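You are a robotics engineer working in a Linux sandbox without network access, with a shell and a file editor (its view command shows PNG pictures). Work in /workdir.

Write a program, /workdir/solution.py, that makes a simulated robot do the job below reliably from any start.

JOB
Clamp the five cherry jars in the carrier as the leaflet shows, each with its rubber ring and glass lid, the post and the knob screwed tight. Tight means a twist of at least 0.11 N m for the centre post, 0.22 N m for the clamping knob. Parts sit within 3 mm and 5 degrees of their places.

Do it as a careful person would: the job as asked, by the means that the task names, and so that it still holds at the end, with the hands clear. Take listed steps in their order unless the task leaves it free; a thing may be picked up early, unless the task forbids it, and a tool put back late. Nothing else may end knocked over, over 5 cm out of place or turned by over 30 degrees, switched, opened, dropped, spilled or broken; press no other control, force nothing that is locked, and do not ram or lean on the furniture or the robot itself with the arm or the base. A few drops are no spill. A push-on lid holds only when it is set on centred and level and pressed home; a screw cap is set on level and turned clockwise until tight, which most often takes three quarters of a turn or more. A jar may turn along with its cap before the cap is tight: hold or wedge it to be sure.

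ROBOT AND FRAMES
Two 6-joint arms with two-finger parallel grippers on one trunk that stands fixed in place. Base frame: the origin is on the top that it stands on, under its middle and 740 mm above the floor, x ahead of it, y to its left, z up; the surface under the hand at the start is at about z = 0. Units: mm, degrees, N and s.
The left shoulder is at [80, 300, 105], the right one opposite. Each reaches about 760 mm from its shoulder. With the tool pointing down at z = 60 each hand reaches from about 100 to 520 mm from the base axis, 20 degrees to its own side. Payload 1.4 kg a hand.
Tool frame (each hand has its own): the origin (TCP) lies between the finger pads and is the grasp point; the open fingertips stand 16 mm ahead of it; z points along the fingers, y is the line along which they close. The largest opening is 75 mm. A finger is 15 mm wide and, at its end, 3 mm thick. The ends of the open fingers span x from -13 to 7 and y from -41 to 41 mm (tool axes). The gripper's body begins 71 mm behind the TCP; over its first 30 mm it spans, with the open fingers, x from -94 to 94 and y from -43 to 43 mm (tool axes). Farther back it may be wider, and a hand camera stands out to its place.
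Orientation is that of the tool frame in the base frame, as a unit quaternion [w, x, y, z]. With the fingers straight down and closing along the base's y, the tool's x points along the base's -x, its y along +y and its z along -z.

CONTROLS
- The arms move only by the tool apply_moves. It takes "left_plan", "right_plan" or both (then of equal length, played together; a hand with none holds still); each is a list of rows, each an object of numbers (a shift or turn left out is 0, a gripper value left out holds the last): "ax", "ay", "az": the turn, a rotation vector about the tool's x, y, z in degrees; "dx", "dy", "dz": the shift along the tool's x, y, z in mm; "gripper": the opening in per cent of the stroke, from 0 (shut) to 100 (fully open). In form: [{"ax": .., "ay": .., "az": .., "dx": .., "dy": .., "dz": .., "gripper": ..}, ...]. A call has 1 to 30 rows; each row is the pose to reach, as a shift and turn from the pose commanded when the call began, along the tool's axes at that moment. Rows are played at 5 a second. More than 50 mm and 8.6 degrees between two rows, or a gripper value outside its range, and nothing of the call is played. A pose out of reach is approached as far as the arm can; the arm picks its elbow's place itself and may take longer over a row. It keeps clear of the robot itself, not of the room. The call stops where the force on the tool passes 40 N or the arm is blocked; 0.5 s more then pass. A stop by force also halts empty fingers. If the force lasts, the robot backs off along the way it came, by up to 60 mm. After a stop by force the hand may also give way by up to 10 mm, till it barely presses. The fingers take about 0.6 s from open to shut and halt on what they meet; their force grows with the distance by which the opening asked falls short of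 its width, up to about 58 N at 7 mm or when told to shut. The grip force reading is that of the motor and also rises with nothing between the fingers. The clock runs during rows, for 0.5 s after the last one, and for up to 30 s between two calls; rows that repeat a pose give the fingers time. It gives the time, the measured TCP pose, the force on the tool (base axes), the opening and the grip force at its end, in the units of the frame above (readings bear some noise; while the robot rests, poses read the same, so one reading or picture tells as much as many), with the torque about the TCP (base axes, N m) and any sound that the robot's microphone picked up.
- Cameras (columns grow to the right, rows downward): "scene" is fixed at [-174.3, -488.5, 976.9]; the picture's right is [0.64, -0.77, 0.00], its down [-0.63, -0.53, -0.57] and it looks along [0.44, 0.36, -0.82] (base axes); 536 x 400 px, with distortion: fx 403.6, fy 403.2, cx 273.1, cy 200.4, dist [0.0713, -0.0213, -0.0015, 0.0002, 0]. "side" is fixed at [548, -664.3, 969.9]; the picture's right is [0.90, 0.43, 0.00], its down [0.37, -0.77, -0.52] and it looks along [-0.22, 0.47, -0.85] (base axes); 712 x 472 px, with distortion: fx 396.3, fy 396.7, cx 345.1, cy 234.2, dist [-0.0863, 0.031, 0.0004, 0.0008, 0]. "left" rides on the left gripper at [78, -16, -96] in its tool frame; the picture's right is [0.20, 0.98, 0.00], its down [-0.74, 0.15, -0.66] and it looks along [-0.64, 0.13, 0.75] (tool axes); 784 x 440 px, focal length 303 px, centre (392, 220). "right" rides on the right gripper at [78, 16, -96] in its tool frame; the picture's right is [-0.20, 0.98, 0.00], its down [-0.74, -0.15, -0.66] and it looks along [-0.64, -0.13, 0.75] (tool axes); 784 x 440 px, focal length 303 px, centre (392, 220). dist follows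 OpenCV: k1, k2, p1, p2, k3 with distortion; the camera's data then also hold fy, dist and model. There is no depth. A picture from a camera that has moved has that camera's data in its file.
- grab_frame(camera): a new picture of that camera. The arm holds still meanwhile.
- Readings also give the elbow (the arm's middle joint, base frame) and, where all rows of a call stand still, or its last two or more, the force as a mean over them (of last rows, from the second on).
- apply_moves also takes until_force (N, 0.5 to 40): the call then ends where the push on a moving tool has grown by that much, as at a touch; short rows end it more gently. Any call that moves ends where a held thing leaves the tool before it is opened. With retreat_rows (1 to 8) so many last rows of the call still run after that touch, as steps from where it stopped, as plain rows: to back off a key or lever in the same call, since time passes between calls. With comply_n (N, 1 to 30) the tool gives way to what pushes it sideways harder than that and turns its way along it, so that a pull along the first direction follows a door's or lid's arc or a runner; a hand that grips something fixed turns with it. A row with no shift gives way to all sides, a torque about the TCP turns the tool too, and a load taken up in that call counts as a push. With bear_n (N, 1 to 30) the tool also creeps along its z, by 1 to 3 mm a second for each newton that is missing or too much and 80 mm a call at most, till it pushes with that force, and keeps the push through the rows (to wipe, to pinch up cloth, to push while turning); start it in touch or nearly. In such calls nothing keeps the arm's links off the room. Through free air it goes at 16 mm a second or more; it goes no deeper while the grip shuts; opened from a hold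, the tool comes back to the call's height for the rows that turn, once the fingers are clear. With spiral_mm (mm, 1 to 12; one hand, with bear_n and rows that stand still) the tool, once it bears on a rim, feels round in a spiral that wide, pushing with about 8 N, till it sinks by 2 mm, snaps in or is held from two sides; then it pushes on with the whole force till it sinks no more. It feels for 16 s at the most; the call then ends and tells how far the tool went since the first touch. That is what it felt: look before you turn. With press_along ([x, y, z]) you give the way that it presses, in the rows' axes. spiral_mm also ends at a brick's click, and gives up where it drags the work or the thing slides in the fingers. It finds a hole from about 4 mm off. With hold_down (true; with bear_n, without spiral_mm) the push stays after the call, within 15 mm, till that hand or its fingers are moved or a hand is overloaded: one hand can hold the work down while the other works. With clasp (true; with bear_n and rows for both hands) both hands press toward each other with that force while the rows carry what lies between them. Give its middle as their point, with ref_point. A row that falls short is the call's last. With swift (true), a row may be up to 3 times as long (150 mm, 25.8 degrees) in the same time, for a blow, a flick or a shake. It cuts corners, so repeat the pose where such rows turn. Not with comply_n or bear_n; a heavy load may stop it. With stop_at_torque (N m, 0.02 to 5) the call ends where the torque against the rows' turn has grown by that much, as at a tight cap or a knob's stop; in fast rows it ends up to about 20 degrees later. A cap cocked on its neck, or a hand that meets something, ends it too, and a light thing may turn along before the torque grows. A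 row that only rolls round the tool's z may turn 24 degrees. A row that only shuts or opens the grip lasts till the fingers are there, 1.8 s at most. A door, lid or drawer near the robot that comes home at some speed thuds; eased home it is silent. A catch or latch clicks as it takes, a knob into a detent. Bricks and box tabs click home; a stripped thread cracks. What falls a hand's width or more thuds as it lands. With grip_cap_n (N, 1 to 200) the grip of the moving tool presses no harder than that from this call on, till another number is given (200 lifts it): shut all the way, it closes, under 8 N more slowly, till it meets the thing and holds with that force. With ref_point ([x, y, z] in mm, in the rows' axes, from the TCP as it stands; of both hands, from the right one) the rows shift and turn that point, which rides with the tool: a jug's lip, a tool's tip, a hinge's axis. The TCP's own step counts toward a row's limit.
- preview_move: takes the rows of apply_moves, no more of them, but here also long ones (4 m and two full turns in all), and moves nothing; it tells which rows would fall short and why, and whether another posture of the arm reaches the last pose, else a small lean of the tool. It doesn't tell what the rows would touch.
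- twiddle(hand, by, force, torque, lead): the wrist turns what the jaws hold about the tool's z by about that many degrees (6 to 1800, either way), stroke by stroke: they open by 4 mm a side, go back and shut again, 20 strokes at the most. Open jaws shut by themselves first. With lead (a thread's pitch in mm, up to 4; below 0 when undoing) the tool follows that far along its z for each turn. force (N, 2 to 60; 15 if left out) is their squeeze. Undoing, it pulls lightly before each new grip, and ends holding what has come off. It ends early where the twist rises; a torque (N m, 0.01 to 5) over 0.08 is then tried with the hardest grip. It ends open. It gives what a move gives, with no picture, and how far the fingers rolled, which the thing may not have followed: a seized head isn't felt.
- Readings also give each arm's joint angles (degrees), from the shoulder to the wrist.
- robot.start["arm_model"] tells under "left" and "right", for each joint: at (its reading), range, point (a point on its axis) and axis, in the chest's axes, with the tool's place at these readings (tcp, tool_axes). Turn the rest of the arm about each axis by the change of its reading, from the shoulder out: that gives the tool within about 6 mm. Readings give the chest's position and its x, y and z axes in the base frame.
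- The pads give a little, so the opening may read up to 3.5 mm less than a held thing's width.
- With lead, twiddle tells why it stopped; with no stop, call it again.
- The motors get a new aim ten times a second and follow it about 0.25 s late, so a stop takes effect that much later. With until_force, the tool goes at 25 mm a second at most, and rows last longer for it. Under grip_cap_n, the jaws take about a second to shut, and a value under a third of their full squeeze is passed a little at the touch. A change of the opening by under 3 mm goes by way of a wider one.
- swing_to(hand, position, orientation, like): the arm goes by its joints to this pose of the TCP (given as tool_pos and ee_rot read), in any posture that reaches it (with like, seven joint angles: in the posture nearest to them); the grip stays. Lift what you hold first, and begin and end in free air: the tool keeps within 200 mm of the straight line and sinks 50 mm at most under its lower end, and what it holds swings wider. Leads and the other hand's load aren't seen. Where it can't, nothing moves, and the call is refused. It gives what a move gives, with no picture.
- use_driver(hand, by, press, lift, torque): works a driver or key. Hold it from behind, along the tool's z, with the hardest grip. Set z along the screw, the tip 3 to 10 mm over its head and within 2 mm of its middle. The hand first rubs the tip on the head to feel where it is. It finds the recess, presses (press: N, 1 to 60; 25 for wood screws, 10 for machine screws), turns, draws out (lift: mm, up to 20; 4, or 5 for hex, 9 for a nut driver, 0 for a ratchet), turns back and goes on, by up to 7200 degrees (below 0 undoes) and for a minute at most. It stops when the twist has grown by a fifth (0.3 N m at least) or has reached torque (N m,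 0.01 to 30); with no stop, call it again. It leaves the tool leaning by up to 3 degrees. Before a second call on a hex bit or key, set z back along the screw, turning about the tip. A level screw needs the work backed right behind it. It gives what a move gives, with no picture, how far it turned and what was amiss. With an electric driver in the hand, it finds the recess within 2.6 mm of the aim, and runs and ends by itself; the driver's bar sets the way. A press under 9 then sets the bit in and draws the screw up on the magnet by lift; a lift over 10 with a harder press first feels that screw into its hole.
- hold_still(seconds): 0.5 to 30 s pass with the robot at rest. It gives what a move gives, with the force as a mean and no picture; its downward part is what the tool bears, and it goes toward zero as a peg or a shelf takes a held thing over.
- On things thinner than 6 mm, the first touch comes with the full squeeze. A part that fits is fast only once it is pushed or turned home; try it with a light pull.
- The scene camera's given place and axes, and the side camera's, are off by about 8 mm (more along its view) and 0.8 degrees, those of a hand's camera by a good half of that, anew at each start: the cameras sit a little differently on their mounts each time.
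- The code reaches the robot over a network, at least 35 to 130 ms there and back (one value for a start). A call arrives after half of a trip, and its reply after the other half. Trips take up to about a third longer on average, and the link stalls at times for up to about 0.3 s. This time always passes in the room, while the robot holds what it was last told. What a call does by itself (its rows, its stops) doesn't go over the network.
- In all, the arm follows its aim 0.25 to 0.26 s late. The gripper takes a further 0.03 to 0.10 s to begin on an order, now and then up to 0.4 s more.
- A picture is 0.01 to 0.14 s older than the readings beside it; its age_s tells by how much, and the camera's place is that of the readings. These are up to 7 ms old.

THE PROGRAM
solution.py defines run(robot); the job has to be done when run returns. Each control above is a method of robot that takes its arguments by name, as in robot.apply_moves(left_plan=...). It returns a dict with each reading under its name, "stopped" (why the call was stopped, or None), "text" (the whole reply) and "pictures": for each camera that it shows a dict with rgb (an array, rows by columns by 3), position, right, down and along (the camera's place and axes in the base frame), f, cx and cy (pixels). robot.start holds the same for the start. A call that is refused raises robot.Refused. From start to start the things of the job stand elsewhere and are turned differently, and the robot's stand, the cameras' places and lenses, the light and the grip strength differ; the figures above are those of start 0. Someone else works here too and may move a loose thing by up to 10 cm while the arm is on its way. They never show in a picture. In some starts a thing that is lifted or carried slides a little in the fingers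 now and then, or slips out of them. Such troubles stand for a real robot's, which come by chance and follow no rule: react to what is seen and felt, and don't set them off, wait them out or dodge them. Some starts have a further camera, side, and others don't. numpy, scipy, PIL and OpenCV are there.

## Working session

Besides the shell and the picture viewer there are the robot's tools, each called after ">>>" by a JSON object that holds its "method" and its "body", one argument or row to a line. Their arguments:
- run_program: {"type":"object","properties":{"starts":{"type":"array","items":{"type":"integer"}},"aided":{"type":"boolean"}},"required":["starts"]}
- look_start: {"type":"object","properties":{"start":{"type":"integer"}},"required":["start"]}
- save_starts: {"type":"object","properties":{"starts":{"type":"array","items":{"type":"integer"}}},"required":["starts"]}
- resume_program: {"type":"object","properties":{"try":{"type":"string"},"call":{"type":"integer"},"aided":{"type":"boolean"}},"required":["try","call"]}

Start 0 reads:
time: 0.0
left_tool_pos: [400.1, 297.4, 114.8]
left_ee_rot: [0.004, -0.002, 1.0, -0.003]
left_force: [0.2, 0.1, 0.0]
left_ft_torque: [0.04, 0.0, -0.01]
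left_finger_gap: 74.9
left_gripper_force: 0.0
left_joint angles: [0.3, 24.6, 0.0, 76.8, 78.1, 89.7, 0.5]
left_elbow: [190.1, 299.0, 345.0]
right_tool_pos: [399.6, -297.5, 130.4]
right_ee_rot: [0.004, 0.003, 1.0, 0.003]
right_force: [-0.2, -0.1, 0.0]
right_ft_torque: [0.01, 0.04, 0.0]
right_finger_gap: 74.9
right_gripper_force: 0.0
right_joint angles: [0.2, 24.9, 0.0, 72.9, 81.8, 89.7, 0.5]
right_elbow: [191.0, -299.1, 345.1]
chest position: [-0.0, 0.1, 104.8]
chest axes: [[1.0, 0.0, 0.0], [0.0, 1.0, 0.0], [0.0, 0.0, 1.0]]
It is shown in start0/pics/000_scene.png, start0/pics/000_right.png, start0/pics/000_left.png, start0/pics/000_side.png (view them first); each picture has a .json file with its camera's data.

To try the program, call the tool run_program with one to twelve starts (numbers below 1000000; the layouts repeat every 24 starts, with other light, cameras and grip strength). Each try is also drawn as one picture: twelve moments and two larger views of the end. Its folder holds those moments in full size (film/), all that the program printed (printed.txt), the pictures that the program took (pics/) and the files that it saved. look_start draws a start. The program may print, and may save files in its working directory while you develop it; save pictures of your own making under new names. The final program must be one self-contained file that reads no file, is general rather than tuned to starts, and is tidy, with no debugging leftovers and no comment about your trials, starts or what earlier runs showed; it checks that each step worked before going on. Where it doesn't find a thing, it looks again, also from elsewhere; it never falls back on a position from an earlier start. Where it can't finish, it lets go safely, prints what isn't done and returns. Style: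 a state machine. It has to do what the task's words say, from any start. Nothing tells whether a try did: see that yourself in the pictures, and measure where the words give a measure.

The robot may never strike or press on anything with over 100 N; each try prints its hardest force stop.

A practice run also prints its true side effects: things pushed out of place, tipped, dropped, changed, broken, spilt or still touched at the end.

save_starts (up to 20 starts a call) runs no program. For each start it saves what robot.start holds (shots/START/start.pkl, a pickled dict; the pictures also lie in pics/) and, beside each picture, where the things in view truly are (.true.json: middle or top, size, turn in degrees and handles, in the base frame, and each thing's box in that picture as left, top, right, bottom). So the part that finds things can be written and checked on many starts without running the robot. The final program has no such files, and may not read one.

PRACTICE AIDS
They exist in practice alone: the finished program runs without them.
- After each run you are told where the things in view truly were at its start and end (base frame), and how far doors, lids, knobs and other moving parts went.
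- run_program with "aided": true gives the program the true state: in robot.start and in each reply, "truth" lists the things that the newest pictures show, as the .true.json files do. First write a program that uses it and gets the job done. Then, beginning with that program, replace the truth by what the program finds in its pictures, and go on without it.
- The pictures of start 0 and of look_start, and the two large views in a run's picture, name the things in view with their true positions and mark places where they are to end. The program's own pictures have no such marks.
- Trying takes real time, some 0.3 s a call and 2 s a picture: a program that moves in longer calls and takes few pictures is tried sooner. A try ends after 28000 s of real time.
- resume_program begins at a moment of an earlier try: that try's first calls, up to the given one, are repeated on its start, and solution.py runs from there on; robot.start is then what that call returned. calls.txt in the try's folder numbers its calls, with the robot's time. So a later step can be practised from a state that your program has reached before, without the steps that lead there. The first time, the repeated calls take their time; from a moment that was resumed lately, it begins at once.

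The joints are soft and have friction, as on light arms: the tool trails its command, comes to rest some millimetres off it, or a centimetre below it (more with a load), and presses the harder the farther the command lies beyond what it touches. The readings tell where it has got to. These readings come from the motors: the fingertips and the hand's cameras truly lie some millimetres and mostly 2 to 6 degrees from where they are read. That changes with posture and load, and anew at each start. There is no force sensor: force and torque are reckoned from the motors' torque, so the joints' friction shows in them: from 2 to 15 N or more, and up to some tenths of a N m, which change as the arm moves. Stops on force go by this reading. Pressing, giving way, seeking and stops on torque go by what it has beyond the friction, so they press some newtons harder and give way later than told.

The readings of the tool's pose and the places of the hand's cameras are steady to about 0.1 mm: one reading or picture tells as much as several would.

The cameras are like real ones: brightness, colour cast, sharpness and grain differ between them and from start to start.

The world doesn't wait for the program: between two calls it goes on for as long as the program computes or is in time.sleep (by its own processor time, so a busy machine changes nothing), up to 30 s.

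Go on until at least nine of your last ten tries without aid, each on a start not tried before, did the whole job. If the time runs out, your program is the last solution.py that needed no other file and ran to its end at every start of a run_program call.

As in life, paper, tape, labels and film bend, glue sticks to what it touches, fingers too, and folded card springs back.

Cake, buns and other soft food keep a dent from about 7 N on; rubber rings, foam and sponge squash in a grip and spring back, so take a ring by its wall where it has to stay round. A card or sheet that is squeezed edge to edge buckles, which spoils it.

```bash
cd /workdir && ls -laR . | head -50 && nproc && free -g && python3 -c "import cv2, numpy, scipy; print(cv2.__version__, numpy.__version__, scipy.__version__)"; python3 --version
```

```text
.:
total 16
drwxr-xr-x  4 agent agent 4096 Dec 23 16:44 .
drwxr-xr-x 22 root  root  4096 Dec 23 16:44 ..
drwxr-xr-x  2 agent agent 4096 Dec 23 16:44 pics
drwxr-xr-x  3 agent agent 4096 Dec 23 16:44 start0

./pics:
total 8
drwxr-xr-x 2 agent agent 4096 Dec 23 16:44 .
drwxr-xr-x 4 agent agent 4096 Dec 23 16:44 ..

./start0:
total 12
drwxr-xr-x 3 agent agent 4096 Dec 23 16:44 .
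drwxr-xr-x 4 agent agent 4096 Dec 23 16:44 ..
drwxr-xr-x 2 agent agent 4096 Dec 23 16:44 pics

./start0/pics:
total 1632
drwxr-xr-x 2 agent agent   4096 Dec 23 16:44 .
drwxr-xr-x 3 agent agent   4096 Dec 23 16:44 ..
-rw-r--r-- 1 agent agent    194 Jan  1  1970 000_left.json
-rw-r--r-- 1 agent agent 504602 Jan  1  1970 000_left.png
-rw-r--r-- 1 agent agent    194 Jan  1  1970 000_right.json
-rw-r--r-- 1 agent agent 351002 Jan  1  1970 000_right.png
-rw-r--r-- 1 agent agent    276 Jan  1  1970 000_scene.json
-rw-r--r-- 1 agent agent 326345 Jan  1  1970 000_scene.png
-rw-r--r-- 1 agent agent    270 Jan  1  1970 000_side.json
-rw-r--r-- 1 agent agent 458023 Jan  1  1970 000_side.png
2
               total        used        free      shared  buff/cache   available
Mem:               3           0           3           0           0           3
Swap:              0           0           0
4.12.0 2.3.5 1.16.1
Python 3.13.15
```

View /workdir/start0/pics/000_scene.png

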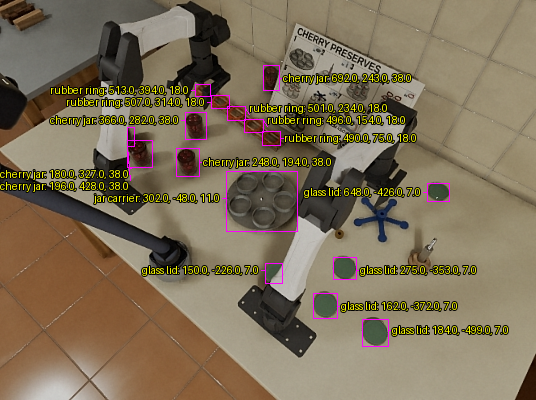

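View /workdir/start0/pics/000_right.png

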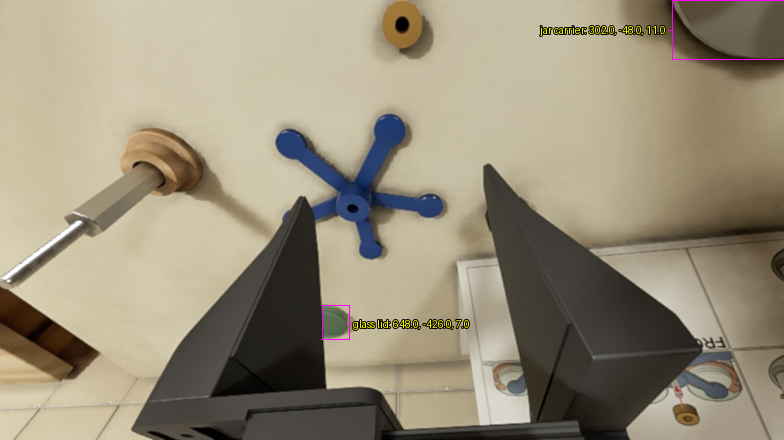

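View /workdir/start0/pics/000_left.png

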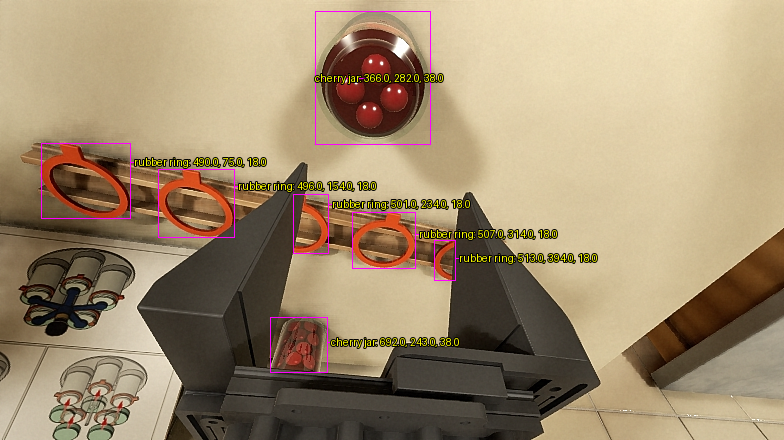

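View /workdir/start0/pics/000_side.png

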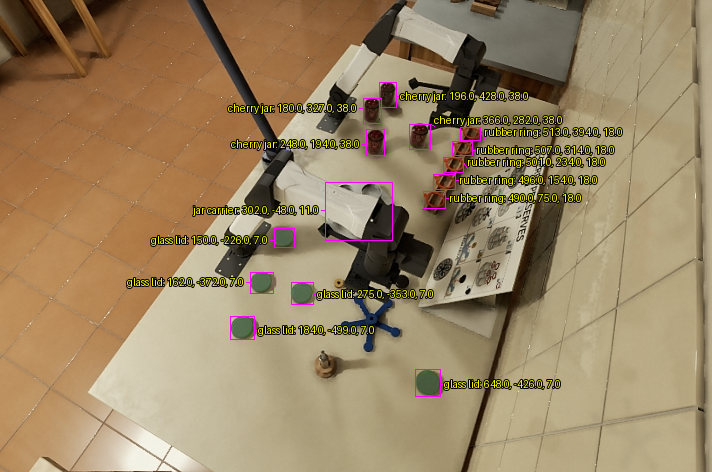

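>>> {"method": "save_starts", "body": {
  "starts": [0,1,2,3,4,5,6,7,8,9,10,11]
}}

```text
shots/0: start.pkl, pics/000_scene.true.json, pics/000_right.true.json, pics/000_left.true.json, pics/000_side.true.json
shots/1: start.pkl, pics/000_scene.true.json, pics/000_right.true.json, pics/000_left.true.json, pics/000_side.true.json
shots/2: start.pkl, pics/000_scene.true.json, pics/000_right.true.json, pics/000_left.true.json, pics/000_side.true.json
shots/3: start.pkl, pics/000_scene.true.json, pics/000_right.true.json, pics/000_left.true.json, pics/000_side.true.json
shots/4: start.pkl, pics/000_scene.true.json, pics/000_right.true.json, pics/000_left.true.json, pics/000_side.true.json
shots/5: start.pkl, pics/000_scene.true.json, pics/000_right.true.json, pics/000_left.true.json, pics/000_side.true.json
shots/6: start.pkl, pics/000_scene.true.json, pics/000_right.true.json, pics/000_left.true.json, pics/000_side.true.json
shots/7: start.pkl, pics/000_scene.true.json, pics/000_right.true.json, pics/000_left.true.json, pics/000_side.true.json
shots/8: start.pkl, pics/000_scene.true.json, pics/000_right.true.json, pics/000_left.true.json, pics/000_side.true.json
shots/9: start.pkl, pics/000_scene.true.json, pics/000_right.true.json, pics/000_left.true.json, pics/000_side.true.json
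shots/10: start.pkl, pics/000_scene.true.json, pics/000_right.true.json, pics/000_left.true.json, pics/000_side.true.json
shots/11: start.pkl, pics/000_scene.true.json, pics/000_right.true.json, pics/000_left.true.json, pics/000_side.true.json
```

```bash
cd /workdir && for f in start0/pics/*.json; do echo $f; cat $f; echo; done; ls -R shots | head -40
```

```text
start0/pics/000_left.json
{"position": [320.6, 280.4, 210.8], "right": [-0.206, 0.9785, -0.0073], "down": [0.7327, 0.1593, 0.6618], "along": [0.6486, 0.131, -0.7497], "f": 303.2, "cx": 392.0, "cy": 220.0, "age_s": 0.092}
start0/pics/000_right.json
{"position": [320.1, -281.6, 227.1], "right": [0.2084, 0.978, 0.0053], "down": [0.7327, -0.1596, 0.6616], "along": [0.648, -0.134, -0.7498], "f": 303.2, "cx": 392.0, "cy": 220.0, "age_s": 0.082}
start0/pics/000_scene.json
{"position": [-174.3, -488.5, 976.9], "right": [0.6393, -0.7689, 0.0], "down": [-0.6334, -0.5266, -0.5669], "along": [0.4359, 0.3625, -0.8238], "f": 403.6, "cx": 273.1, "cy": 200.4, "fy": 403.2, "dist": [0.0713, -0.0213, -0.0015, 0.0002, 0], "model": "radial", "age_s": 0.102}
start0/pics/000_side.json
{"position": [548.0, -664.3, 969.9], "right": [0.9028, 0.43, 0.0], "down": [0.3674, -0.7714, -0.5196], "along": [-0.2234, 0.4691, -0.8544], "f": 396.3, "cx": 345.1, "cy": 234.2, "fy": 396.7, "dist": [-0.0863, 0.031, 0.0004, 0.0008, 0], "model": "radial", "age_s": 0.088}
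shots:
0
1
10
11
2
3
4
5
6
7
8
9

shots/0:
pics
start.pkl

shots/0/pics:
000_left.json
000_left.png
000_left.true.json
000_right.json
000_right.png
000_right.true.json
000_scene.json
000_scene.png
000_scene.true.json
000_side.json
000_side.png
000_side.true.json

shots/1:
pics
start.pkl

shots/1/pics:
000_left.json
000_left.png
000_left.true.json
```

```bash
cd /workdir && cat shots/0/pics/000_scene.true.json; echo; cat shots/0/pics/000_right.true.json; echo; python3 -c "
import pickle
d=pickle.load(open('shots/0/start.pkl','rb'))
for k,v in d.items():
    if k=='pictures':
        for c,p in v.items(): print(c,{a:(b if a!='rgb' else b.shape) for a,b in p.items()})
    else: print(k,':',v)
"
```

```text
{"time_s": 0.0, "things": [{"name": "jar carrier", "centre": [302.0, -48.0, 11.0], "size": [208.0, 208.0, 22.0], "yaw": -80.0, "tilt": 0, "foot_top_z": [0.0, 22.0], "box": [226, 171, 297, 231]}, {"name": "cherry jar", "centre": [366.0, 282.0, 38.0], "size": [56.0, 56.0, 75.0], "yaw": 0.0, "tilt": 0, "foot_top_z": [0.0, 75.0], "box": [185, 112, 206, 139]}, {"name": "rubber ring", "centre": [513.0, 394.0, 18.0], "size": [66.0, 57.0, 3.0], "yaw": 176.0, "tilt": 0, "foot_top_z": [16.0, 19.0], "box": [195, 84, 210, 96]}, {"name": "glass lid", "centre": [184.0, -499.0, 7.0], "size": [57.0, 57.0, 13.0], "yaw": 73.0, "tilt": 0, "foot_top_z": [0.0, 13.0], "box": [362, 319, 388, 346]}, {"name": "cherry jar", "centre": [248.0, 194.0, 38.0], "size": [56.0, 56.0, 75.0], "yaw": 130.0, "tilt": 0, "foot_top_z": [0.0, 75.0], "box": [176, 148, 199, 176]}, {"name": "rubber ring", "centre": [507.0, 314.0, 18.0], "size": [66.0, 57.0, 3.0], "yaw": 176.0, "tilt": 0, "foot_top_z": [16.0, 19.0], "box": [211, 95, 229, 108]}, {"name": "glass lid", "centre": [162.0, -372.0, 7.0], "size": [57.0, 57.0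, 13.0], "yaw": -24.0, "tilt": 0, "foot_top_z": [0.0, 13.0], "box": [313, 293, 337, 318]}, {"name": "cherry jar", "centre": [692.0, 243.0, 38.0], "size": [56.0, 56.0, 75.0], "yaw": -174.0, "tilt": 0, "foot_top_z": [0.0, 75.0], "box": [263, 65, 279, 90]}, {"name": "rubber ring", "centre": [501.0, 234.0, 18.0], "size": [66.0, 57.0, 3.0], "yaw": 176.0, "tilt": 0, "foot_top_z": [16.0, 19.0], "box": [227, 106, 245, 120]}, {"name": "glass lid", "centre": [648.0, -426.0, 7.0], "size": [57.0, 57.0, 13.0], "yaw": 36.0, "tilt": 0, "foot_top_z": [0.0, 13.0], "box": [427, 183, 449, 201]}, {"name": "cherry jar", "centre": [180.0, 327.0, 38.0], "size": [56.0, 56.0, 75.0], "yaw": -131.0, "tilt": 0, "foot_top_z": [0.0, 75.0], "box": [127, 140, 152, 167]}, {"name": "rubber ring", "centre": [496.0, 154.0, 18.0], "size": [66.0, 57.0, 3.0], "yaw": 176.0, "tilt": 0, "foot_top_z": [16.0, 19.0], "box": [244, 119, 263, 132]}, {"name": "glass lid", "centre": [150.0, -226.0, 7.0], "size": [57.0, 57.0, 13.0], "yaw": 71.0, "tilt": 0, "foot_top_z": [0.0, 13.0], "box": [265, 263, 282, 283]}, {"name": "cherry jar", "centre": [196.0, 428.0, 38.0], "size": [56.0, 56.0, 75.0], "yaw": 43.0, "tilt": 0, "foot_top_z": [0.0, 75.0], "box": [127, 127, 134, 146]}, {"name": "rubber ring", "centre": [490.0, 75.0, 18.0], "size": [66.0, 57.0, 3.0], "yaw": 176.0, "tilt": 0, "foot_top_z": [16.0, 19.0], "box": [262, 131, 280, 145]}, {"name": "glass lid", "centre": [275.0, -353.0, 7.0], "size": [57.0, 57.0, 13.0], "yaw": -73.0, "tilt": 0, "foot_top_z": [0.0, 13.0], "box": [333, 257, 356, 279]}]}
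{"time_s": 0.0, "things": [{"name": "jar carrier", "centre": [302.0, -48.0, 11.0], "size": [208.0, 208.0, 22.0], "yaw": -80.0, "tilt": 0, "foot_top_z": [0.0, 22.0], "box": [672, 0, 784, 59]}, {"name": "cherry jar", "centre": [366.0, 282.0, 38.0], "size": [56.0, 56.0, 75.0], "yaw": 0.0, "tilt": 0, "foot_top_z": [0.0, 75.0]}, {"name": "rubber ring", "centre": [513.0, 394.0, 18.0], "size": [66.0, 57.0, 3.0], "yaw": 176.0, "tilt": 0, "foot_top_z": [16.0, 19.0]}, {"name": "glass lid", "centre": [184.0, -499.0, 7.0], "size": [57.0, 57.0, 13.0], "yaw": 73.0, "tilt": 0, "foot_top_z": [0.0, 13.0]}, {"name": "cherry jar", "centre": [248.0, 194.0, 38.0], "size": [56.0, 56.0, 75.0], "yaw": 130.0, "tilt": 0, "foot_top_z": [0.0, 75.0]}, {"name": "rubber ring", "centre": [507.0, 314.0, 18.0], "size": [66.0, 57.0, 3.0], "yaw": 176.0, "tilt": 0, "foot_top_z": [16.0, 19.0]}, {"name": "glass lid", "centre": [162.0, -372.0, 7.0], "size": [57.0, 57.0, 13.0], "yaw": -24.0, "tilt": 0, "foot_top_z": [0.0, 13.0]}, {"name": "cherry jar", "centre": [692.0, 243.0, 38.0], "size": [56.0, 56.0, 75.0], "yaw": -174.0, "tilt": 0, "foot_top_z": [0.0, 75.0]}, {"name": "rubber ring", "centre": [501.0, 234.0, 18.0], "size": [66.0, 57.0, 3.0], "yaw": 176.0, "tilt": 0, "foot_top_z": [16.0, 19.0]}, {"name": "glass lid", "centre": [648.0, -426.0, 7.0], "size": [57.0, 57.0, 13.0], "yaw": 36.0, "tilt": 0, "foot_top_z": [0.0, 13.0], "box": [322, 305, 349, 339]}, {"name": "cherry jar", "centre": [180.0, 327.0, 38.0], "size": [56.0, 56.0, 75.0], "yaw": -131.0, "tilt": 0, "foot_top_z": [0.0, 75.0]}, {"name": "rubber ring", "centre": [496.0, 154.0, 18.0], "size": [66.0, 57.0, 3.0], "yaw": 176.0, "tilt": 0, "foot_top_z": [16.0, 19.0]}, {"name": "glass lid", "centre": [150.0, -226.0, 7.0], "size": [57.0, 57.0, 13.0], "yaw":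 71.0, "tilt": 0, "foot_top_z": [0.0, 13.0]}, {"name": "cherry jar", "centre": [196.0, 428.0, 38.0], "size": [56.0, 56.0, 75.0], "yaw": 43.0, "tilt": 0, "foot_top_z": [0.0, 75.0]}, {"name": "rubber ring", "centre": [490.0, 75.0, 18.0], "size": [66.0, 57.0, 3.0], "yaw": 176.0, "tilt": 0, "foot_top_z": [16.0, 19.0]}, {"name": "glass lid", "centre": [275.0, -353.0, 7.0], "size": [57.0, 57.0, 13.0], "yaw": -73.0, "tilt": 0, "foot_top_z": [0.0, 13.0]}]}
stopped : None
text : time: 0.0
left_tool_pos: [400.1, 297.4, 114.8]
left_ee_rot: [0.004, -0.002, 1.0, -0.003]
left_force: [0.2, 0.1, 0.0]
left_ft_torque: [0.04, 0.0, -0.01]
left_finger_gap: 74.9
left_gripper_force: 0.0
left_joint angles: [0.3, 24.6, 0.0, 76.8, 78.1, 89.7, 0.5]
left_elbow: [190.1, 299.0, 345.0]
right_tool_pos: [399.6, -297.5, 130.4]
right_ee_rot: [0.004, 0.003, 1.0, 0.003]
right_force: [-0.2, -0.1, 0.0]
right_ft_torque: [0.01, 0.04, 0.0]
right_finger_gap: 74.9
right_gripper_force: 0.0
right_joint angles: [0.2, 24.9, 0.0, 72.9, 81.8, 89.7, 0.5]
right_elbow: [191.0, -299.1, 345.1]
chest position: [-0.0, 0.1, 104.8]
chest axes: [[1.0, 0.0, 0.0], [0.0, 1.0, 0.0], [0.0, 0.0, 1.0]]
time : 0.0
left_tool_pos : [400.1, 297.4, 114.8]
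left_ee_rot : [0.004, -0.002, 1.0, -0.003]
left_force : [0.2, 0.1, 0.0]
left_ft_torque : [0.04, 0.0, -0.01]
left_finger_gap : 74.9
left_gripper_force : 0.0
left_joint angles : [0.3, 24.6, 0.0, 76.8, 78.1, 89.7, 0.5]
left_elbow : [190.1, 299.0, 345.0]
right_tool_pos : [399.6, -297.5, 130.4]
right_ee_rot : [0.004, 0.003, 1.0, 0.003]
right_force : [-0.2, -0.1, 0.0]
right_ft_torque : [0.01, 0.04, 0.0]
right_finger_gap : 74.9
right_gripper_force : 0.0
right_joint angles : [0.2, 24.9, 0.0, 72.9, 81.8, 89.7, 0.5]
right_elbow : [191.0, -299.1, 345.1]
chest position : [-0.0, 0.1, 104.8]
chest axes : [[1.0, 0.0, 0.0], [0.0, 1.0, 0.0], [0.0, 0.0, 1.0]]
scene {'position': array([-174.3, -488.5,  976.9]), 'right': array([ 0.6393, -0.7689,  0.    ]), 'down': array([-0.6334, -0.5266, -0.5669]), 'along': array([ 0.4359,  0.3625, -0.8238]), 'f': 403.6, 'cx': 273.1, 'cy': 200.4, 'fy': 403.2, 'dist': array([ 0.0713, -0.0213, -0.0015,  0.0002,  0.    ]), 'model': 'radial', 'age_s': 0.102, 'rgb': (400, 536, 3)}
right {'position': array([ 320.1, -281.6,  227.1]), 'right': array([0.2084, 0.978 , 0.0053]), 'down': array([ 0.7327, -0.1596,  0.6616]), 'along': array([ 0.648 , -0.134 , -0.7498]), 'f': 303.2, 'cx': 392.0, 'cy': 220.0, 'age_s': 0.082, 'rgb': (440, 784, 3)}
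left {'position': array([320.6, 280.4, 210.8]), 'right': array([-0.206 ,  0.9785, -0.0073]), 'down': array([0.7327, 0.1593, 0.6618]), 'along': array([ 0.6486,  0.131 , -0.7497]), 'f': 303.2, 'cx': 392.0, 'cy': 220.0, 'age_s': 0.092, 'rgb': (440, 784, 3)}
side {'position': array([ 548. , -664.3,  969.9]), 'right': array([0.9028, 0.43  , 0.    ]), 'down': array([ 0.3674, -0.7714, -0.5196]), 'along': array([-0.2234,  0.4691, -0.8544]), 'f': 396.3, 'cx': 345.1, 'cy': 234.2, 'fy': 396.7, 'dist': array([-0.0863,  0.031 ,  0.0004,  0.0008,  0.    ]), 'model': 'radial', 'age_s': 0.088, 'rgb': (472, 712, 3)}
arm_model : {'left': {'at': [0.25, 24.61, 0.0, 76.78, 78.15, 89.72, 0.46], 'range': [[-148.0, 173.0], [-88.0, 118.0], [0.0, 0.0], [2.0, 175.0], [-88.0, 88.0], [2.0, 178.0], [-118.0, 118.0]], 'point': [[60.0, 300.0, -40.9], [80.0, 299.9, 0.0], [80.0, 299.9, 0.0], [189.9, 299.4, 240.1], [442.0, 298.3, 250.5], [482.1, 298.1, 176.8], [442.8, 298.1, 141.2]], 'axis': [[0.0, 0.0, -1.0], [0.0044, 1.0, 0.0], [0.0, 0.0, 0.0], [0.0044, 1.0, 0.0], [0.0044, 1.0, 0.0], [1.0, -0.0044, 0.0081], [-0.008, 0.0049, 1.0]], 'slides': [False, False, False, False, False, False, False], 'tcp': [399.9, 297.3, 9.8], 'tool_axes': [[-1.0, -0.0036, -0.008], [-0.0035, 1.0, -0.005], [0.008, -0.0049, -1.0]]}, 'right': {'at': [0.21, 24.86, 0.0, 72.85, 81.84, 89.72, 0.5], 'range': [[-148.0, 173.0], [-88.0, 118.0], [0.0, 0.0], [2.0, 175.0], [-88.0, 88.0], [2.0, 178.0], [-118.0, 118.0]], 'point': [[60.0, -300.0, -40.9], [80.0, -299.9, 0.0], [80.0, -299.9, 0.0], [191.0, -299.5, 239.6], [441.8, -298.6, 266.1], [481.9, -298.5, 192.4], [442.7, -298.4, 156.8]], 'axis': [[0.0, 0.0, 1.0], [-0.0036, 1.0, 0.0], [0.0, 0.0, 0.0], [-0.0036, 1.0, 0.0], [-0.0036, 1.0, 0.0], [-1.0, -0.0036, -0.0077], [0.0077, 0.0049, -1.0]], 'slides':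 [False, False, False, False, False, False, False], 'tcp': [399.7, -297.6, 25.5], 'tool_axes': [[-1.0, 0.0052, -0.0077], [0.0051, 1.0, 0.0049], [0.0077, 0.0049, -1.0]]}}
```

>>> {"method": "save_starts", "body": {
  "starts": [12,13,14,15,16,17,18,19,20,21,22,23]
}}

```text
shots/12: start.pkl, pics/000_scene.true.json, pics/000_right.true.json, pics/000_left.true.json, pics/000_side.true.json
shots/13: start.pkl, pics/000_scene.true.json, pics/000_right.true.json, pics/000_left.true.json, pics/000_side.true.json
shots/14: start.pkl, pics/000_scene.true.json, pics/000_right.true.json, pics/000_left.true.json, pics/000_side.true.json
shots/15: start.pkl, pics/000_scene.true.json, pics/000_right.true.json, pics/000_left.true.json, pics/000_side.true.json
shots/16: start.pkl, pics/000_scene.true.json, pics/000_right.true.json, pics/000_left.true.json, pics/000_side.true.json
shots/17: start.pkl, pics/000_scene.true.json, pics/000_right.true.json, pics/000_left.true.json, pics/000_side.true.json
shots/18: start.pkl, pics/000_scene.true.json, pics/000_right.true.json, pics/000_left.true.json, pics/000_side.true.json
shots/19: start.pkl, pics/000_scene.true.json, pics/000_right.true.json, pics/000_left.true.json, pics/000_side.true.json
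shots/20: start.pkl, pics/000_scene.true.json, pics/000_right.true.json, pics/000_left.true.json, pics/000_side.true.json
shots/21: start.pkl, pics/000_scene.true.json, pics/000_right.true.json, pics/000_left.true.json, pics/000_side.true.json
shots/22: start.pkl, pics/000_scene.true.json, pics/000_right.true.json, pics/000_left.true.json, pics/000_side.true.json
shots/23: start.pkl, pics/000_scene.true.json, pics/000_right.true.json, pics/000_left.true.json, pics/000_side.true.json
```

```bash
cd /workdir && mkdir -p tmp && cat > tmp/sheet.py <<'E'
import pickle, cv2, numpy as np, json
ims=[]
for s in range(24):
    d=pickle.load(open(f'shots/{s}/start.pkl','rb'))
    p=d['pictures']
    print(s, list(p.keys()), p['scene']['rgb'].shape, p['scene']['position'], p['scene']['along'], p['scene']['f'], p['left']['rgb'].shape, p['left']['f'], d['left_tool_pos'], d['right_tool_pos'])
    im=cv2.cvtColor(p['scene']['rgb'],cv2.COLOR_RGB2BGR)
    im=cv2.resize(im,(536,400))
    cv2.putText(im,str(s),(5,25),0,1,(0,255,255),2)
    ims.append(im)
for k in range(4):
    cv2.imwrite(f'tmp/sheet{k}.png',np.vstack([np.hstack(ims[k*6:k*6+3]),np.hstack(ims[k*6+3:k*6+6])]))
for s in range(24):
    t=json.load(open(f'shots/{s}/pics/000_scene.true.json'))['things']
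    out={}
    for x in t: out.setdefault(x['name'],[]).append(tuple(int(v) for v in x['centre'][:2])+((int(x['yaw']),) if x['name'] in('jar carrier',) else ()))
    print(s,out, [ (x['size'],x['yaw']) for x in t[:4]])
E
python3 tmp/sheet.py
```

```text
0 ['scene', 'right', 'left', 'side'] (400, 536, 3) [-174.3 -488.5  976.9] [ 0.4359  0.3625 -0.8238] 403.6 (440, 784, 3) 303.2 [400.1, 297.4, 114.8] [399.6, -297.5, 130.4]
1 ['scene', 'right', 'left', 'side'] (400, 536, 3) [-156.8 -623.4 1142.7] [ 0.2922  0.5242 -0.7999] 528.6 (440, 784, 3) 303.2 [396.9, 297.5, 132.0] [398.2, -297.3, 131.1]
2 ['scene', 'right', 'left', 'side'] (400, 536, 3) [ -775.  -1254.4  1195.9] [ 0.5744  0.5763 -0.5813] 528.6 (440, 784, 3) 303.2 [397.2, 297.0, 137.5] [396.9, -297.1, 129.6]
3 ['scene', 'right', 'left', 'side'] (400, 536, 3) [-202.2  519.5  890.9] [ 0.4352 -0.5112 -0.7411] 517.3 (440, 784, 3) 303.2 [398.0, 297.6, 131.6] [399.7, -297.4, 130.9]
4 ['scene', 'right', 'left', 'side'] (400, 536, 3) [ -97.8 -837.7 1202.2] [ 0.2612  0.5576 -0.788 ] 493.2 (440, 784, 3) 303.2 [398.7, 297.3, 131.7] [398.1, -297.9, 130.8]
5 ['scene', 'right', 'left', 'side'] (400, 536, 3) [-253.4 1093.4 1235.5] [ 0.2879 -0.6696 -0.6847] 528.6 (440, 784, 3) 303.2 [399.2, 297.3, 121.9] [398.5, -297.2, 130.8]
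6 ['scene', 'right', 'left', 'side'] (400, 536, 3) [-107.6 -453.1  828.9] [ 0.2903  0.6273 -0.7227] 404.2 (440, 784, 3) 303.2 [158.2, 539.9, 131.8] [399.0, -297.7, 130.9]
7 ['scene', 'right', 'left', 'side'] (400, 536, 3) [-324.4  630.9 1137.2] [ 0.4946 -0.3901 -0.7767] 528.6 (440, 784, 3) 303.2 [398.4, 297.2, 132.1] [397.8, -297.7, 131.2]
8 ['scene', 'right', 'left', 'side'] (400, 536, 3) [-483.5  986.6  967.1] [ 0.5623 -0.5443 -0.6225] 528.6 (440, 784, 3) 303.2 [398.7, 297.1, 130.9] [399.7, -297.3, 131.1]
9 ['scene', 'right', 'left', 'side'] (400, 536, 3) [ -794.5 -1005.3  1188.8] [ 0.6188  0.5084 -0.5988] 528.6 (440, 784, 3) 303.2 [398.8, 298.1, 127.0] [398.9, -297.7, 131.1]
10 ['scene', 'right', 'left', 'side'] (400, 536, 3) [-42.3 504.9 897.8] [ 0.2829 -0.5663 -0.7741] 359.0 (440, 784, 3) 303.2 [398.6, 297.0, 131.7] [399.3, -297.3, 130.7]
11 ['scene', 'right', 'left', 'side'] (400, 536, 3) [ -353.6 -1039.   1482.5] [ 0.3165  0.5463 -0.7755] 528.6 (440, 784, 3) 303.2 [398.1, 297.4, 134.6] [398.4, -297.6, 130.4]
12 ['scene', 'right', 'left', 'side'] (400, 536, 3) [ 621.3 -562.5  973.7] [-0.291   0.4008 -0.8687] 372.4 (440, 784, 3) 303.2 [397.0, 297.5, 132.5] [398.9, -297.5, 130.7]
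13 ['scene', 'right', 'left', 'side'] (400, 536, 3) [-148.4  390.2  939.9] [ 0.2413 -0.5471 -0.8015] 470.3 (440, 784, 3) 303.2 [399.5, 297.1, 118.7] [398.4, -298.0, 130.9]
14 ['scene', 'right', 'left', 'side'] (400, 536, 3) [313.1 467.4 885.7] [ 0.0196 -0.6607 -0.7504] 467.6 (440, 784, 3) 303.2 [396.4, 297.6, 136.0] [397.1, -297.6, 131.9]
15 ['scene', 'right', 'left', 'side'] (400, 536, 3) [-356.3  824.9  945.1] [ 0.5022 -0.5909 -0.6314] 528.6 (440, 784, 3) 303.2 [397.4, 297.9, 127.9] [399.9, -297.4, 130.5]
16 ['scene', 'right', 'left', 'side'] (400, 536, 3) [  39.8 -489.3  992.8] [ 0.2846  0.4711 -0.8349] 354.1 (440, 784, 3) 303.2 [400.0, 296.7, 111.8] [398.7, -297.6, 131.3]
17 ['scene', 'right', 'left', 'side'] (400, 536, 3) [ -214.1 -1037.1  1423. ] [ 0.2963  0.61   -0.7349] 528.6 (440, 784, 3) 303.2 [399.2, 297.1, 131.4] [398.9, -297.2, 130.8]
18 ['scene', 'right', 'left', 'side'] (400, 536, 3) [-185.7  270.2  943.7] [ 0.3825 -0.3153 -0.8685] 405.5 (440, 784, 3) 303.2 [399.6, 297.3, 116.0] [399.5, -297.9, 130.5]
19 ['scene', 'right', 'left', 'side'] (400, 536, 3) [-221.  -845.6  907. ] [ 0.4043  0.661  -0.6321] 528.6 (440, 784, 3) 303.2 [398.7, 297.2, 126.4] [399.5, -297.1, 130.9]
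20 ['scene', 'right', 'left', 'side'] (400, 536, 3) [-178.8  625.   898.8] [ 0.4751 -0.4529 -0.7544] 399.0 (440, 784, 3) 303.2 [398.9, 297.6, 126.2] [397.9, -297.7, 131.2]
21 ['scene', 'right', 'left', 'side'] (400, 536, 3) [ 657.9 -689.7  823.1] [-0.3138  0.5943 -0.7405] 405.6 (440, 784, 3) 303.2 [398.4, 297.7, 131.8] [397.7, -297.8, 130.9]
22 ['scene', 'right', 'left', 'side'] (400, 536, 3) [ -75.1 -637.6 1278.8] [ 0.253   0.4624 -0.8498] 528.6 (440, 784, 3) 303.2 [399.6, 297.2, 112.2] [398.4, -297.3, 131.0]
23 ['scene', 'right', 'left', 'side'] (400, 536, 3) [ 628.9 -686.9  988.9] [-0.1999  0.4774 -0.8556] 348.4 (440, 784, 3) 303.2 [397.8, 297.3, 131.4] [399.7, -297.1, 130.6]
0 {'jar carrier': [(302, -48, -80)], 'cherry jar': [(366, 282), (248, 194), (692, 243), (180, 327), (196, 428)], 'rubber ring': [(513, 394), (507, 314), (501, 234), (496, 154), (490, 75)], 'glass lid': [(184, -499), (162, -372), (648, -426), (150, -226), (275, -353)]} [([208.0, 208.0, 22.0], -80.0), ([56.0, 56.0, 75.0], 0.0), ([66.0, 57.0, 3.0], 176.0), ([57.0, 57.0, 13.0], 73.0)]
1 {'jar carrier': [(242, 159, -173)], 'cherry jar': [(434, 137), (238, 385), (481, 652), (326, 568), (131, 442)], 'rubber ring': [(441, 554), (443, 474), (446, 394), (448, 314), (450, 234)], 'glass lid': [(185, -259), (292, -133), (294, -243), (293, -32), (194, -111)]} [([208.0, 208.0, 22.0], -173.0), ([56.0, 56.0, 75.0], -24.0), ([66.0, 57.0, 3.0], -178.0), ([57.0, 57.0, 13.0], -24.0)]
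2 {'jar carrier': [(255, -142, 4)], 'cherry jar': [(241, 24), (126, 104), (218, 310), (369, 30), (254, 167)], 'rubber ring': [(515, 271), (512, 191), (509, 112), (506, 32), (503, -48)], 'glass lid': [(270, -543), (585, -582), (125, -463), (428, -159), (262, -347)]} [([208.0, 208.0, 22.0], 4.0), ([56.0, 56.0, 75.0], 158.0), ([66.0, 57.0, 3.0], 178.0), ([57.0, 57.0, 13.0], -158.0)]
3 {'jar carrier': [(200, -98, 96)], 'cherry jar': [(182, 85), (284, 166), (283, 79), (83, 135), (282, 353)], 'rubber ring': [(423, 326), (418, 246), (413, 166), (407, 86), (402, 6)], 'glass lid': [(317, -538), (572, -601), (286, -433), (329, -295), (371, -163)]} [([208.0, 208.0, 22.0], 96.0), ([56.0, 56.0, 75.0], 93.0), ([66.0, 57.0, 3.0], 176.0), ([57.0, 57.0, 13.0], -46.0)]
4 {'jar carrier': [(325, 0, -90)], 'cherry jar': [(263, 218), (185, 449), (302, 527), (154, -62), (365, 231)], 'rubber ring': [(475, 405), (475, 325), (475, 245), (475, 165), (475, 85)], 'glass lid': [(117, 29), (219, -182), (323, -362), (216, -471), (367, -243)]} [([208.0, 208.0, 22.0], -90.0), ([56.0, 56.0, 75.0], -119.0), ([66.0, 57.0, 3.0], -180.0), ([57.0, 57.0, 13.0], 58.0)]
5 {'jar carrier': [(321, -56, -90)], 'cherry jar': [(27, 147), (300, 261), (205, 320), (334, 116), (112, 57)], 'rubber ring': [(463, 269), (473, 190), (483, 110), (492, 31), (502, -49)], 'glass lid': [(259, -547), (239, -294), (247, -211), (217, -382), (332, -350)]} [([208.0, 208.0, 22.0], -90.0), ([56.0, 56.0, 75.0], -101.0), ([66.0, 57.0, 3.0], -173.0), ([57.0, 57.0, 13.0], 46.0)]
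6 {'jar carrier': [(256, 272, 2)], 'cherry jar': [(107, 650), (154, 433), (308, 442), (570, 583), (397, 565)], 'rubber ring': [(475, 655), (475, 575), (475, 495), (475, 415), (475, 335)], 'glass lid': [(120, -76), (330, -124), (191, -189), (158, 96), (332, -35)]} [([208.0, 208.0, 22.0], 2.0), ([56.0, 56.0, 75.0], -138.0), ([66.0, 57.0, 3.0], -180.0), ([57.0, 57.0, 13.0], -31.0)]
7 {'jar carrier': [(306, 21, -85)], 'cherry jar': [(169, 213), (676, 318), (277, 510), (587, 359), (288, 327)], 'rubber ring': [(475, 405), (475, 325), (475, 245), (475, 165), (475, 85)], 'glass lid': [(125, -37), (319, -443), (247, -277), (474, -131), (394, -334)]} [([208.0, 208.0, 22.0], -85.0), ([56.0, 56.0, 75.0], 100.0), ([66.0, 57.0, 3.0], -180.0), ([57.0, 57.0, 13.0], -52.0)]
8 {'jar carrier': [(325, 150, -90)], 'cherry jar': [(218, 325), (362, 688), (289, 476), (316, 369), (616, 467)], 'rubber ring': [(502, 555), (496, 475), (490, 395), (484, 315), (478, 236)], 'glass lid': [(333, -41), (117, -128), (170, -254), (149, 30), (350, -240)]} [([208.0, 208.0, 22.0], -90.0), ([56.0, 56.0, 75.0], 9.0), ([66.0, 57.0, 3.0], 176.0), ([57.0, 57.0, 13.0], 14.0)]
9 {'jar carrier': [(325, 50, -90)], 'cherry jar': [(126, 168), (145, 6), (299, 470), (239, 221), (385, 255)], 'rubber ring': [(467, 485), (474, 406), (480, 326), (487, 246), (493, 166)], 'glass lid': [(288, -297), (240, -129), (255, -416), (363, -190), (530, -406)]} [([208.0, 208.0, 22.0], -90.0), ([56.0, 56.0, 75.0], -33.0), ([66.0, 57.0, 3.0], -175.0), ([57.0, 57.0, 13.0], 110.0)]
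10 {'jar carrier': [(325, -150, -90)], 'cherry jar': [(166, -85), (125, 167), (292, 347), (148, 15), (255, 206)], 'rubber ring': [(520, 251), (511, 171), (503, 92), (494, 12), (486, -67)], 'glass lid': [(153, -189), (149, -411), (363, -348), (262, -605), (348, -441)]} [([208.0, 208.0, 22.0], -90.0), ([56.0, 56.0, 75.0], 92.0), ([66.0, 57.0, 3.0], 174.0), ([57.0, 57.0, 13.0], 145.0)]
11 {'jar carrier': [(267, 32, -88)], 'cherry jar': [(160, -133), (87, 163), (305, 303), (337, 498), (211, 239)], 'rubber ring': [(428, 394), (427, 314), (426, 234), (425, 154), (423, 74)], 'glass lid': [(366, -230), (370, -494), (182, -466), (44, -159)], 'clamping star': [(538, -221)]} [([208.0, 208.0, 22.0], -88.0), ([56.0, 56.0, 75.0], -61.0), ([66.0, 57.0, 3.0], 179.0), ([56.0, 56.0, 75.0], -38.0)]
12 {'jar carrier': [(207, -68, -100)], 'cherry jar': [(223, 125), (381, 205), (260, 368), (281, 240), (358, 399)], 'rubber ring': [(474, 394), (478, 314), (481, 234), (484, 154), (487, 74)], 'glass lid': [(353, -452), (253, -368), (175, -518), (492, -69), (337, -545)]} [([208.0, 208.0, 22.0], -100.0), ([56.0, 56.0, 75.0], -12.0), ([66.0, 57.0, 3.0], -178.0), ([57.0, 57.0, 13.0], 7.0)]
13 {'jar carrier': [(258, -276, -96)], 'cherry jar': [(278, 11), (112, -102), (174, 12), (267, 191), (532, 13)], 'rubber ring': [(413, 145), (415, 65), (417, -15), (419, -95), (421, -175)], 'glass lid': [(194, -471), (304, -558), (142, -726), (2, -478), (244, -656)]} [([208.0, 208.0, 22.0], -96.0), ([56.0, 56.0, 75.0], 148.0), ([66.0, 57.0, 3.0], -179.0), ([57.0, 57.0, 13.0], -114.0)]
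14 {'jar carrier': [(277, -303, 178)], 'cherry jar': [(199, -44), (368, 36), (618, -33), (294, -81), (225, 73)], 'rubber ring': [(466, 102), (473, 22), (480, -57), (487, -137), (494, -217)], 'glass lid': [(29, -661), (318, -738), (288, -620), (419, -475), (92, -478)]} [([208.0, 208.0, 22.0], 178.0), ([56.0, 56.0, 75.0], 74.0), ([66.0, 57.0, 3.0], -175.0), ([57.0, 57.0, 13.0], 43.0)]
15 {'jar carrier': [(325, -50, -90)], 'cherry jar': [(114, 160), (242, 384), (289, 183), (361, 346), (151, -27)], 'rubber ring': [(518, 287), (515, 207), (511, 127), (507, 48), (504, -32)], 'glass lid': [(163, -258), (188, -374), (319, -387), (499, -173), (168, -117)]} [([208.0, 208.0, 22.0], -90.0), ([56.0, 56.0, 75.0], 62.0), ([66.0, 57.0, 3.0], 177.0), ([57.0, 57.0, 13.0], 86.0)]
16 {'jar carrier': [(325, 50, -90)], 'cherry jar': [(295, 272), (364, 524), (354, 379), (261, 434), (178, 350)], 'rubber ring': [(495, 407), (495, 327), (495, 247), (495, 167), (496, 87)], 'glass lid': [(146, -86), (143, 94), (227, -307), (149, -195), (275, -408)]} [([208.0, 208.0, 22.0], -90.0), ([56.0, 56.0, 75.0], 144.0), ([66.0, 57.0, 3.0], -180.0), ([57.0, 57.0, 13.0], 108.0)]
17 {'jar carrier': [(325, 50, -90)], 'cherry jar': [(187, 238), (258, 512), (607, 477), (338, 266), (274, 373)], 'rubber ring': [(480, 460), (481, 380), (482, 300), (483, 220), (484, 140)], 'glass lid': [(269, -161), (129, 88), (69, -134), (497, 21), (358, -382)]} [([208.0, 208.0, 22.0], -90.0), ([56.0, 56.0, 75.0], 96.0), ([66.0, 57.0, 3.0], -179.0), ([57.0, 57.0, 13.0], -89.0)]
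18 {'jar carrier': [(174, -127, -95)], 'cherry jar': [(157, 113), (184, 240), (289, 191), (358, 32), (621, 189)], 'rubber ring': [(470, 281), (468, 201), (466, 121), (464, 41), (462, -39)], 'glass lid': [(450, -192), (215, -336), (244, -669), (305, -467), (326, -298)]} [([208.0, 208.0, 22.0], -95.0), ([56.0, 56.0, 75.0], -136.0), ([66.0, 57.0, 3.0], 178.0), ([57.0, 57.0, 13.0], 37.0)]
19 {'jar carrier': [(325, 150, -90)], 'cherry jar': [(352, 547), (266, 353), (80, 468), (574, 432), (373, 365)], 'rubber ring': [(479, 545), (479, 465), (478, 385), (477, 305), (477, 225)], 'glass lid': [(147, 157), (242, -182), (603, -231), (261, -308), (307, -43)]} [([208.0, 208.0, 22.0], -90.0), ([56.0, 56.0, 75.0], 151.0), ([66.0, 57.0, 3.0], 180.0), ([57.0, 57.0, 13.0], 99.0)]
20 {'jar carrier': [(258, 135, -171)], 'cherry jar': [(238, 379), (645, 486), (345, 326), (373, 620), (361, 419)], 'rubber ring': [(464, 564), (460, 484), (456, 404), (453, 324), (449, 244)], 'glass lid': [(203, -53), (631, -178), (278, -169), (285, -284), (38, -118)]} [([208.0, 208.0, 22.0], -171.0), ([56.0, 56.0, 75.0], -82.0), ([66.0, 57.0, 3.0], 177.0), ([57.0, 57.0, 13.0], -50.0)]
21 {'jar carrier': [(297, 53, -90)], 'cherry jar': [(275, 275), (362, 259), (174, 304), (580, 434), (244, 446)], 'rubber ring': [(448, 457), (456, 377), (463, 297), (471, 218), (478, 138)], 'glass lid': [(349, -310), (173, -387), (237, -490), (271, -176), (152, -174)]} [([208.0, 208.0, 22.0], -90.0), ([56.0, 56.0, 75.0], 98.0), ([66.0, 57.0, 3.0], -175.0), ([57.0, 57.0, 13.0], 151.0)]
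22 {'jar carrier': [(233, 29, 80)], 'cherry jar': [(340, 519), (203, 378), (115, 420), (324, 229), (207, 203)], 'rubber ring': [(434, 475), (448, 396), (463, 318), (477, 239), (491, 160)], 'glass lid': [(308, -332), (428, 52), (611, -306), (179, -136), (261, -232)]} [([208.0, 208.0, 22.0], 80.0), ([56.0, 56.0, 75.0], 74.0), ([66.0, 57.0, 3.0], -170.0), ([57.0, 57.0, 13.0], 150.0)]
23 {'jar carrier': [(321, -42, -89)], 'cherry jar': [(145, -57), (285, 182), (186, 125), (655, 358), (235, 303)], 'rubber ring': [(516, 355), (513, 275), (510, 195), (507, 115), (503, 35)], 'glass lid': [(236, -217), (394, -592), (468, -496), (334, -251), (182, -466)]} [([208.0, 208.0, 22.0], -89.0), ([56.0, 56.0, 75.0], 90.0), ([66.0, 57.0, 3.0], 178.0), ([57.0, 57.0, 13.0], 146.0)]
```

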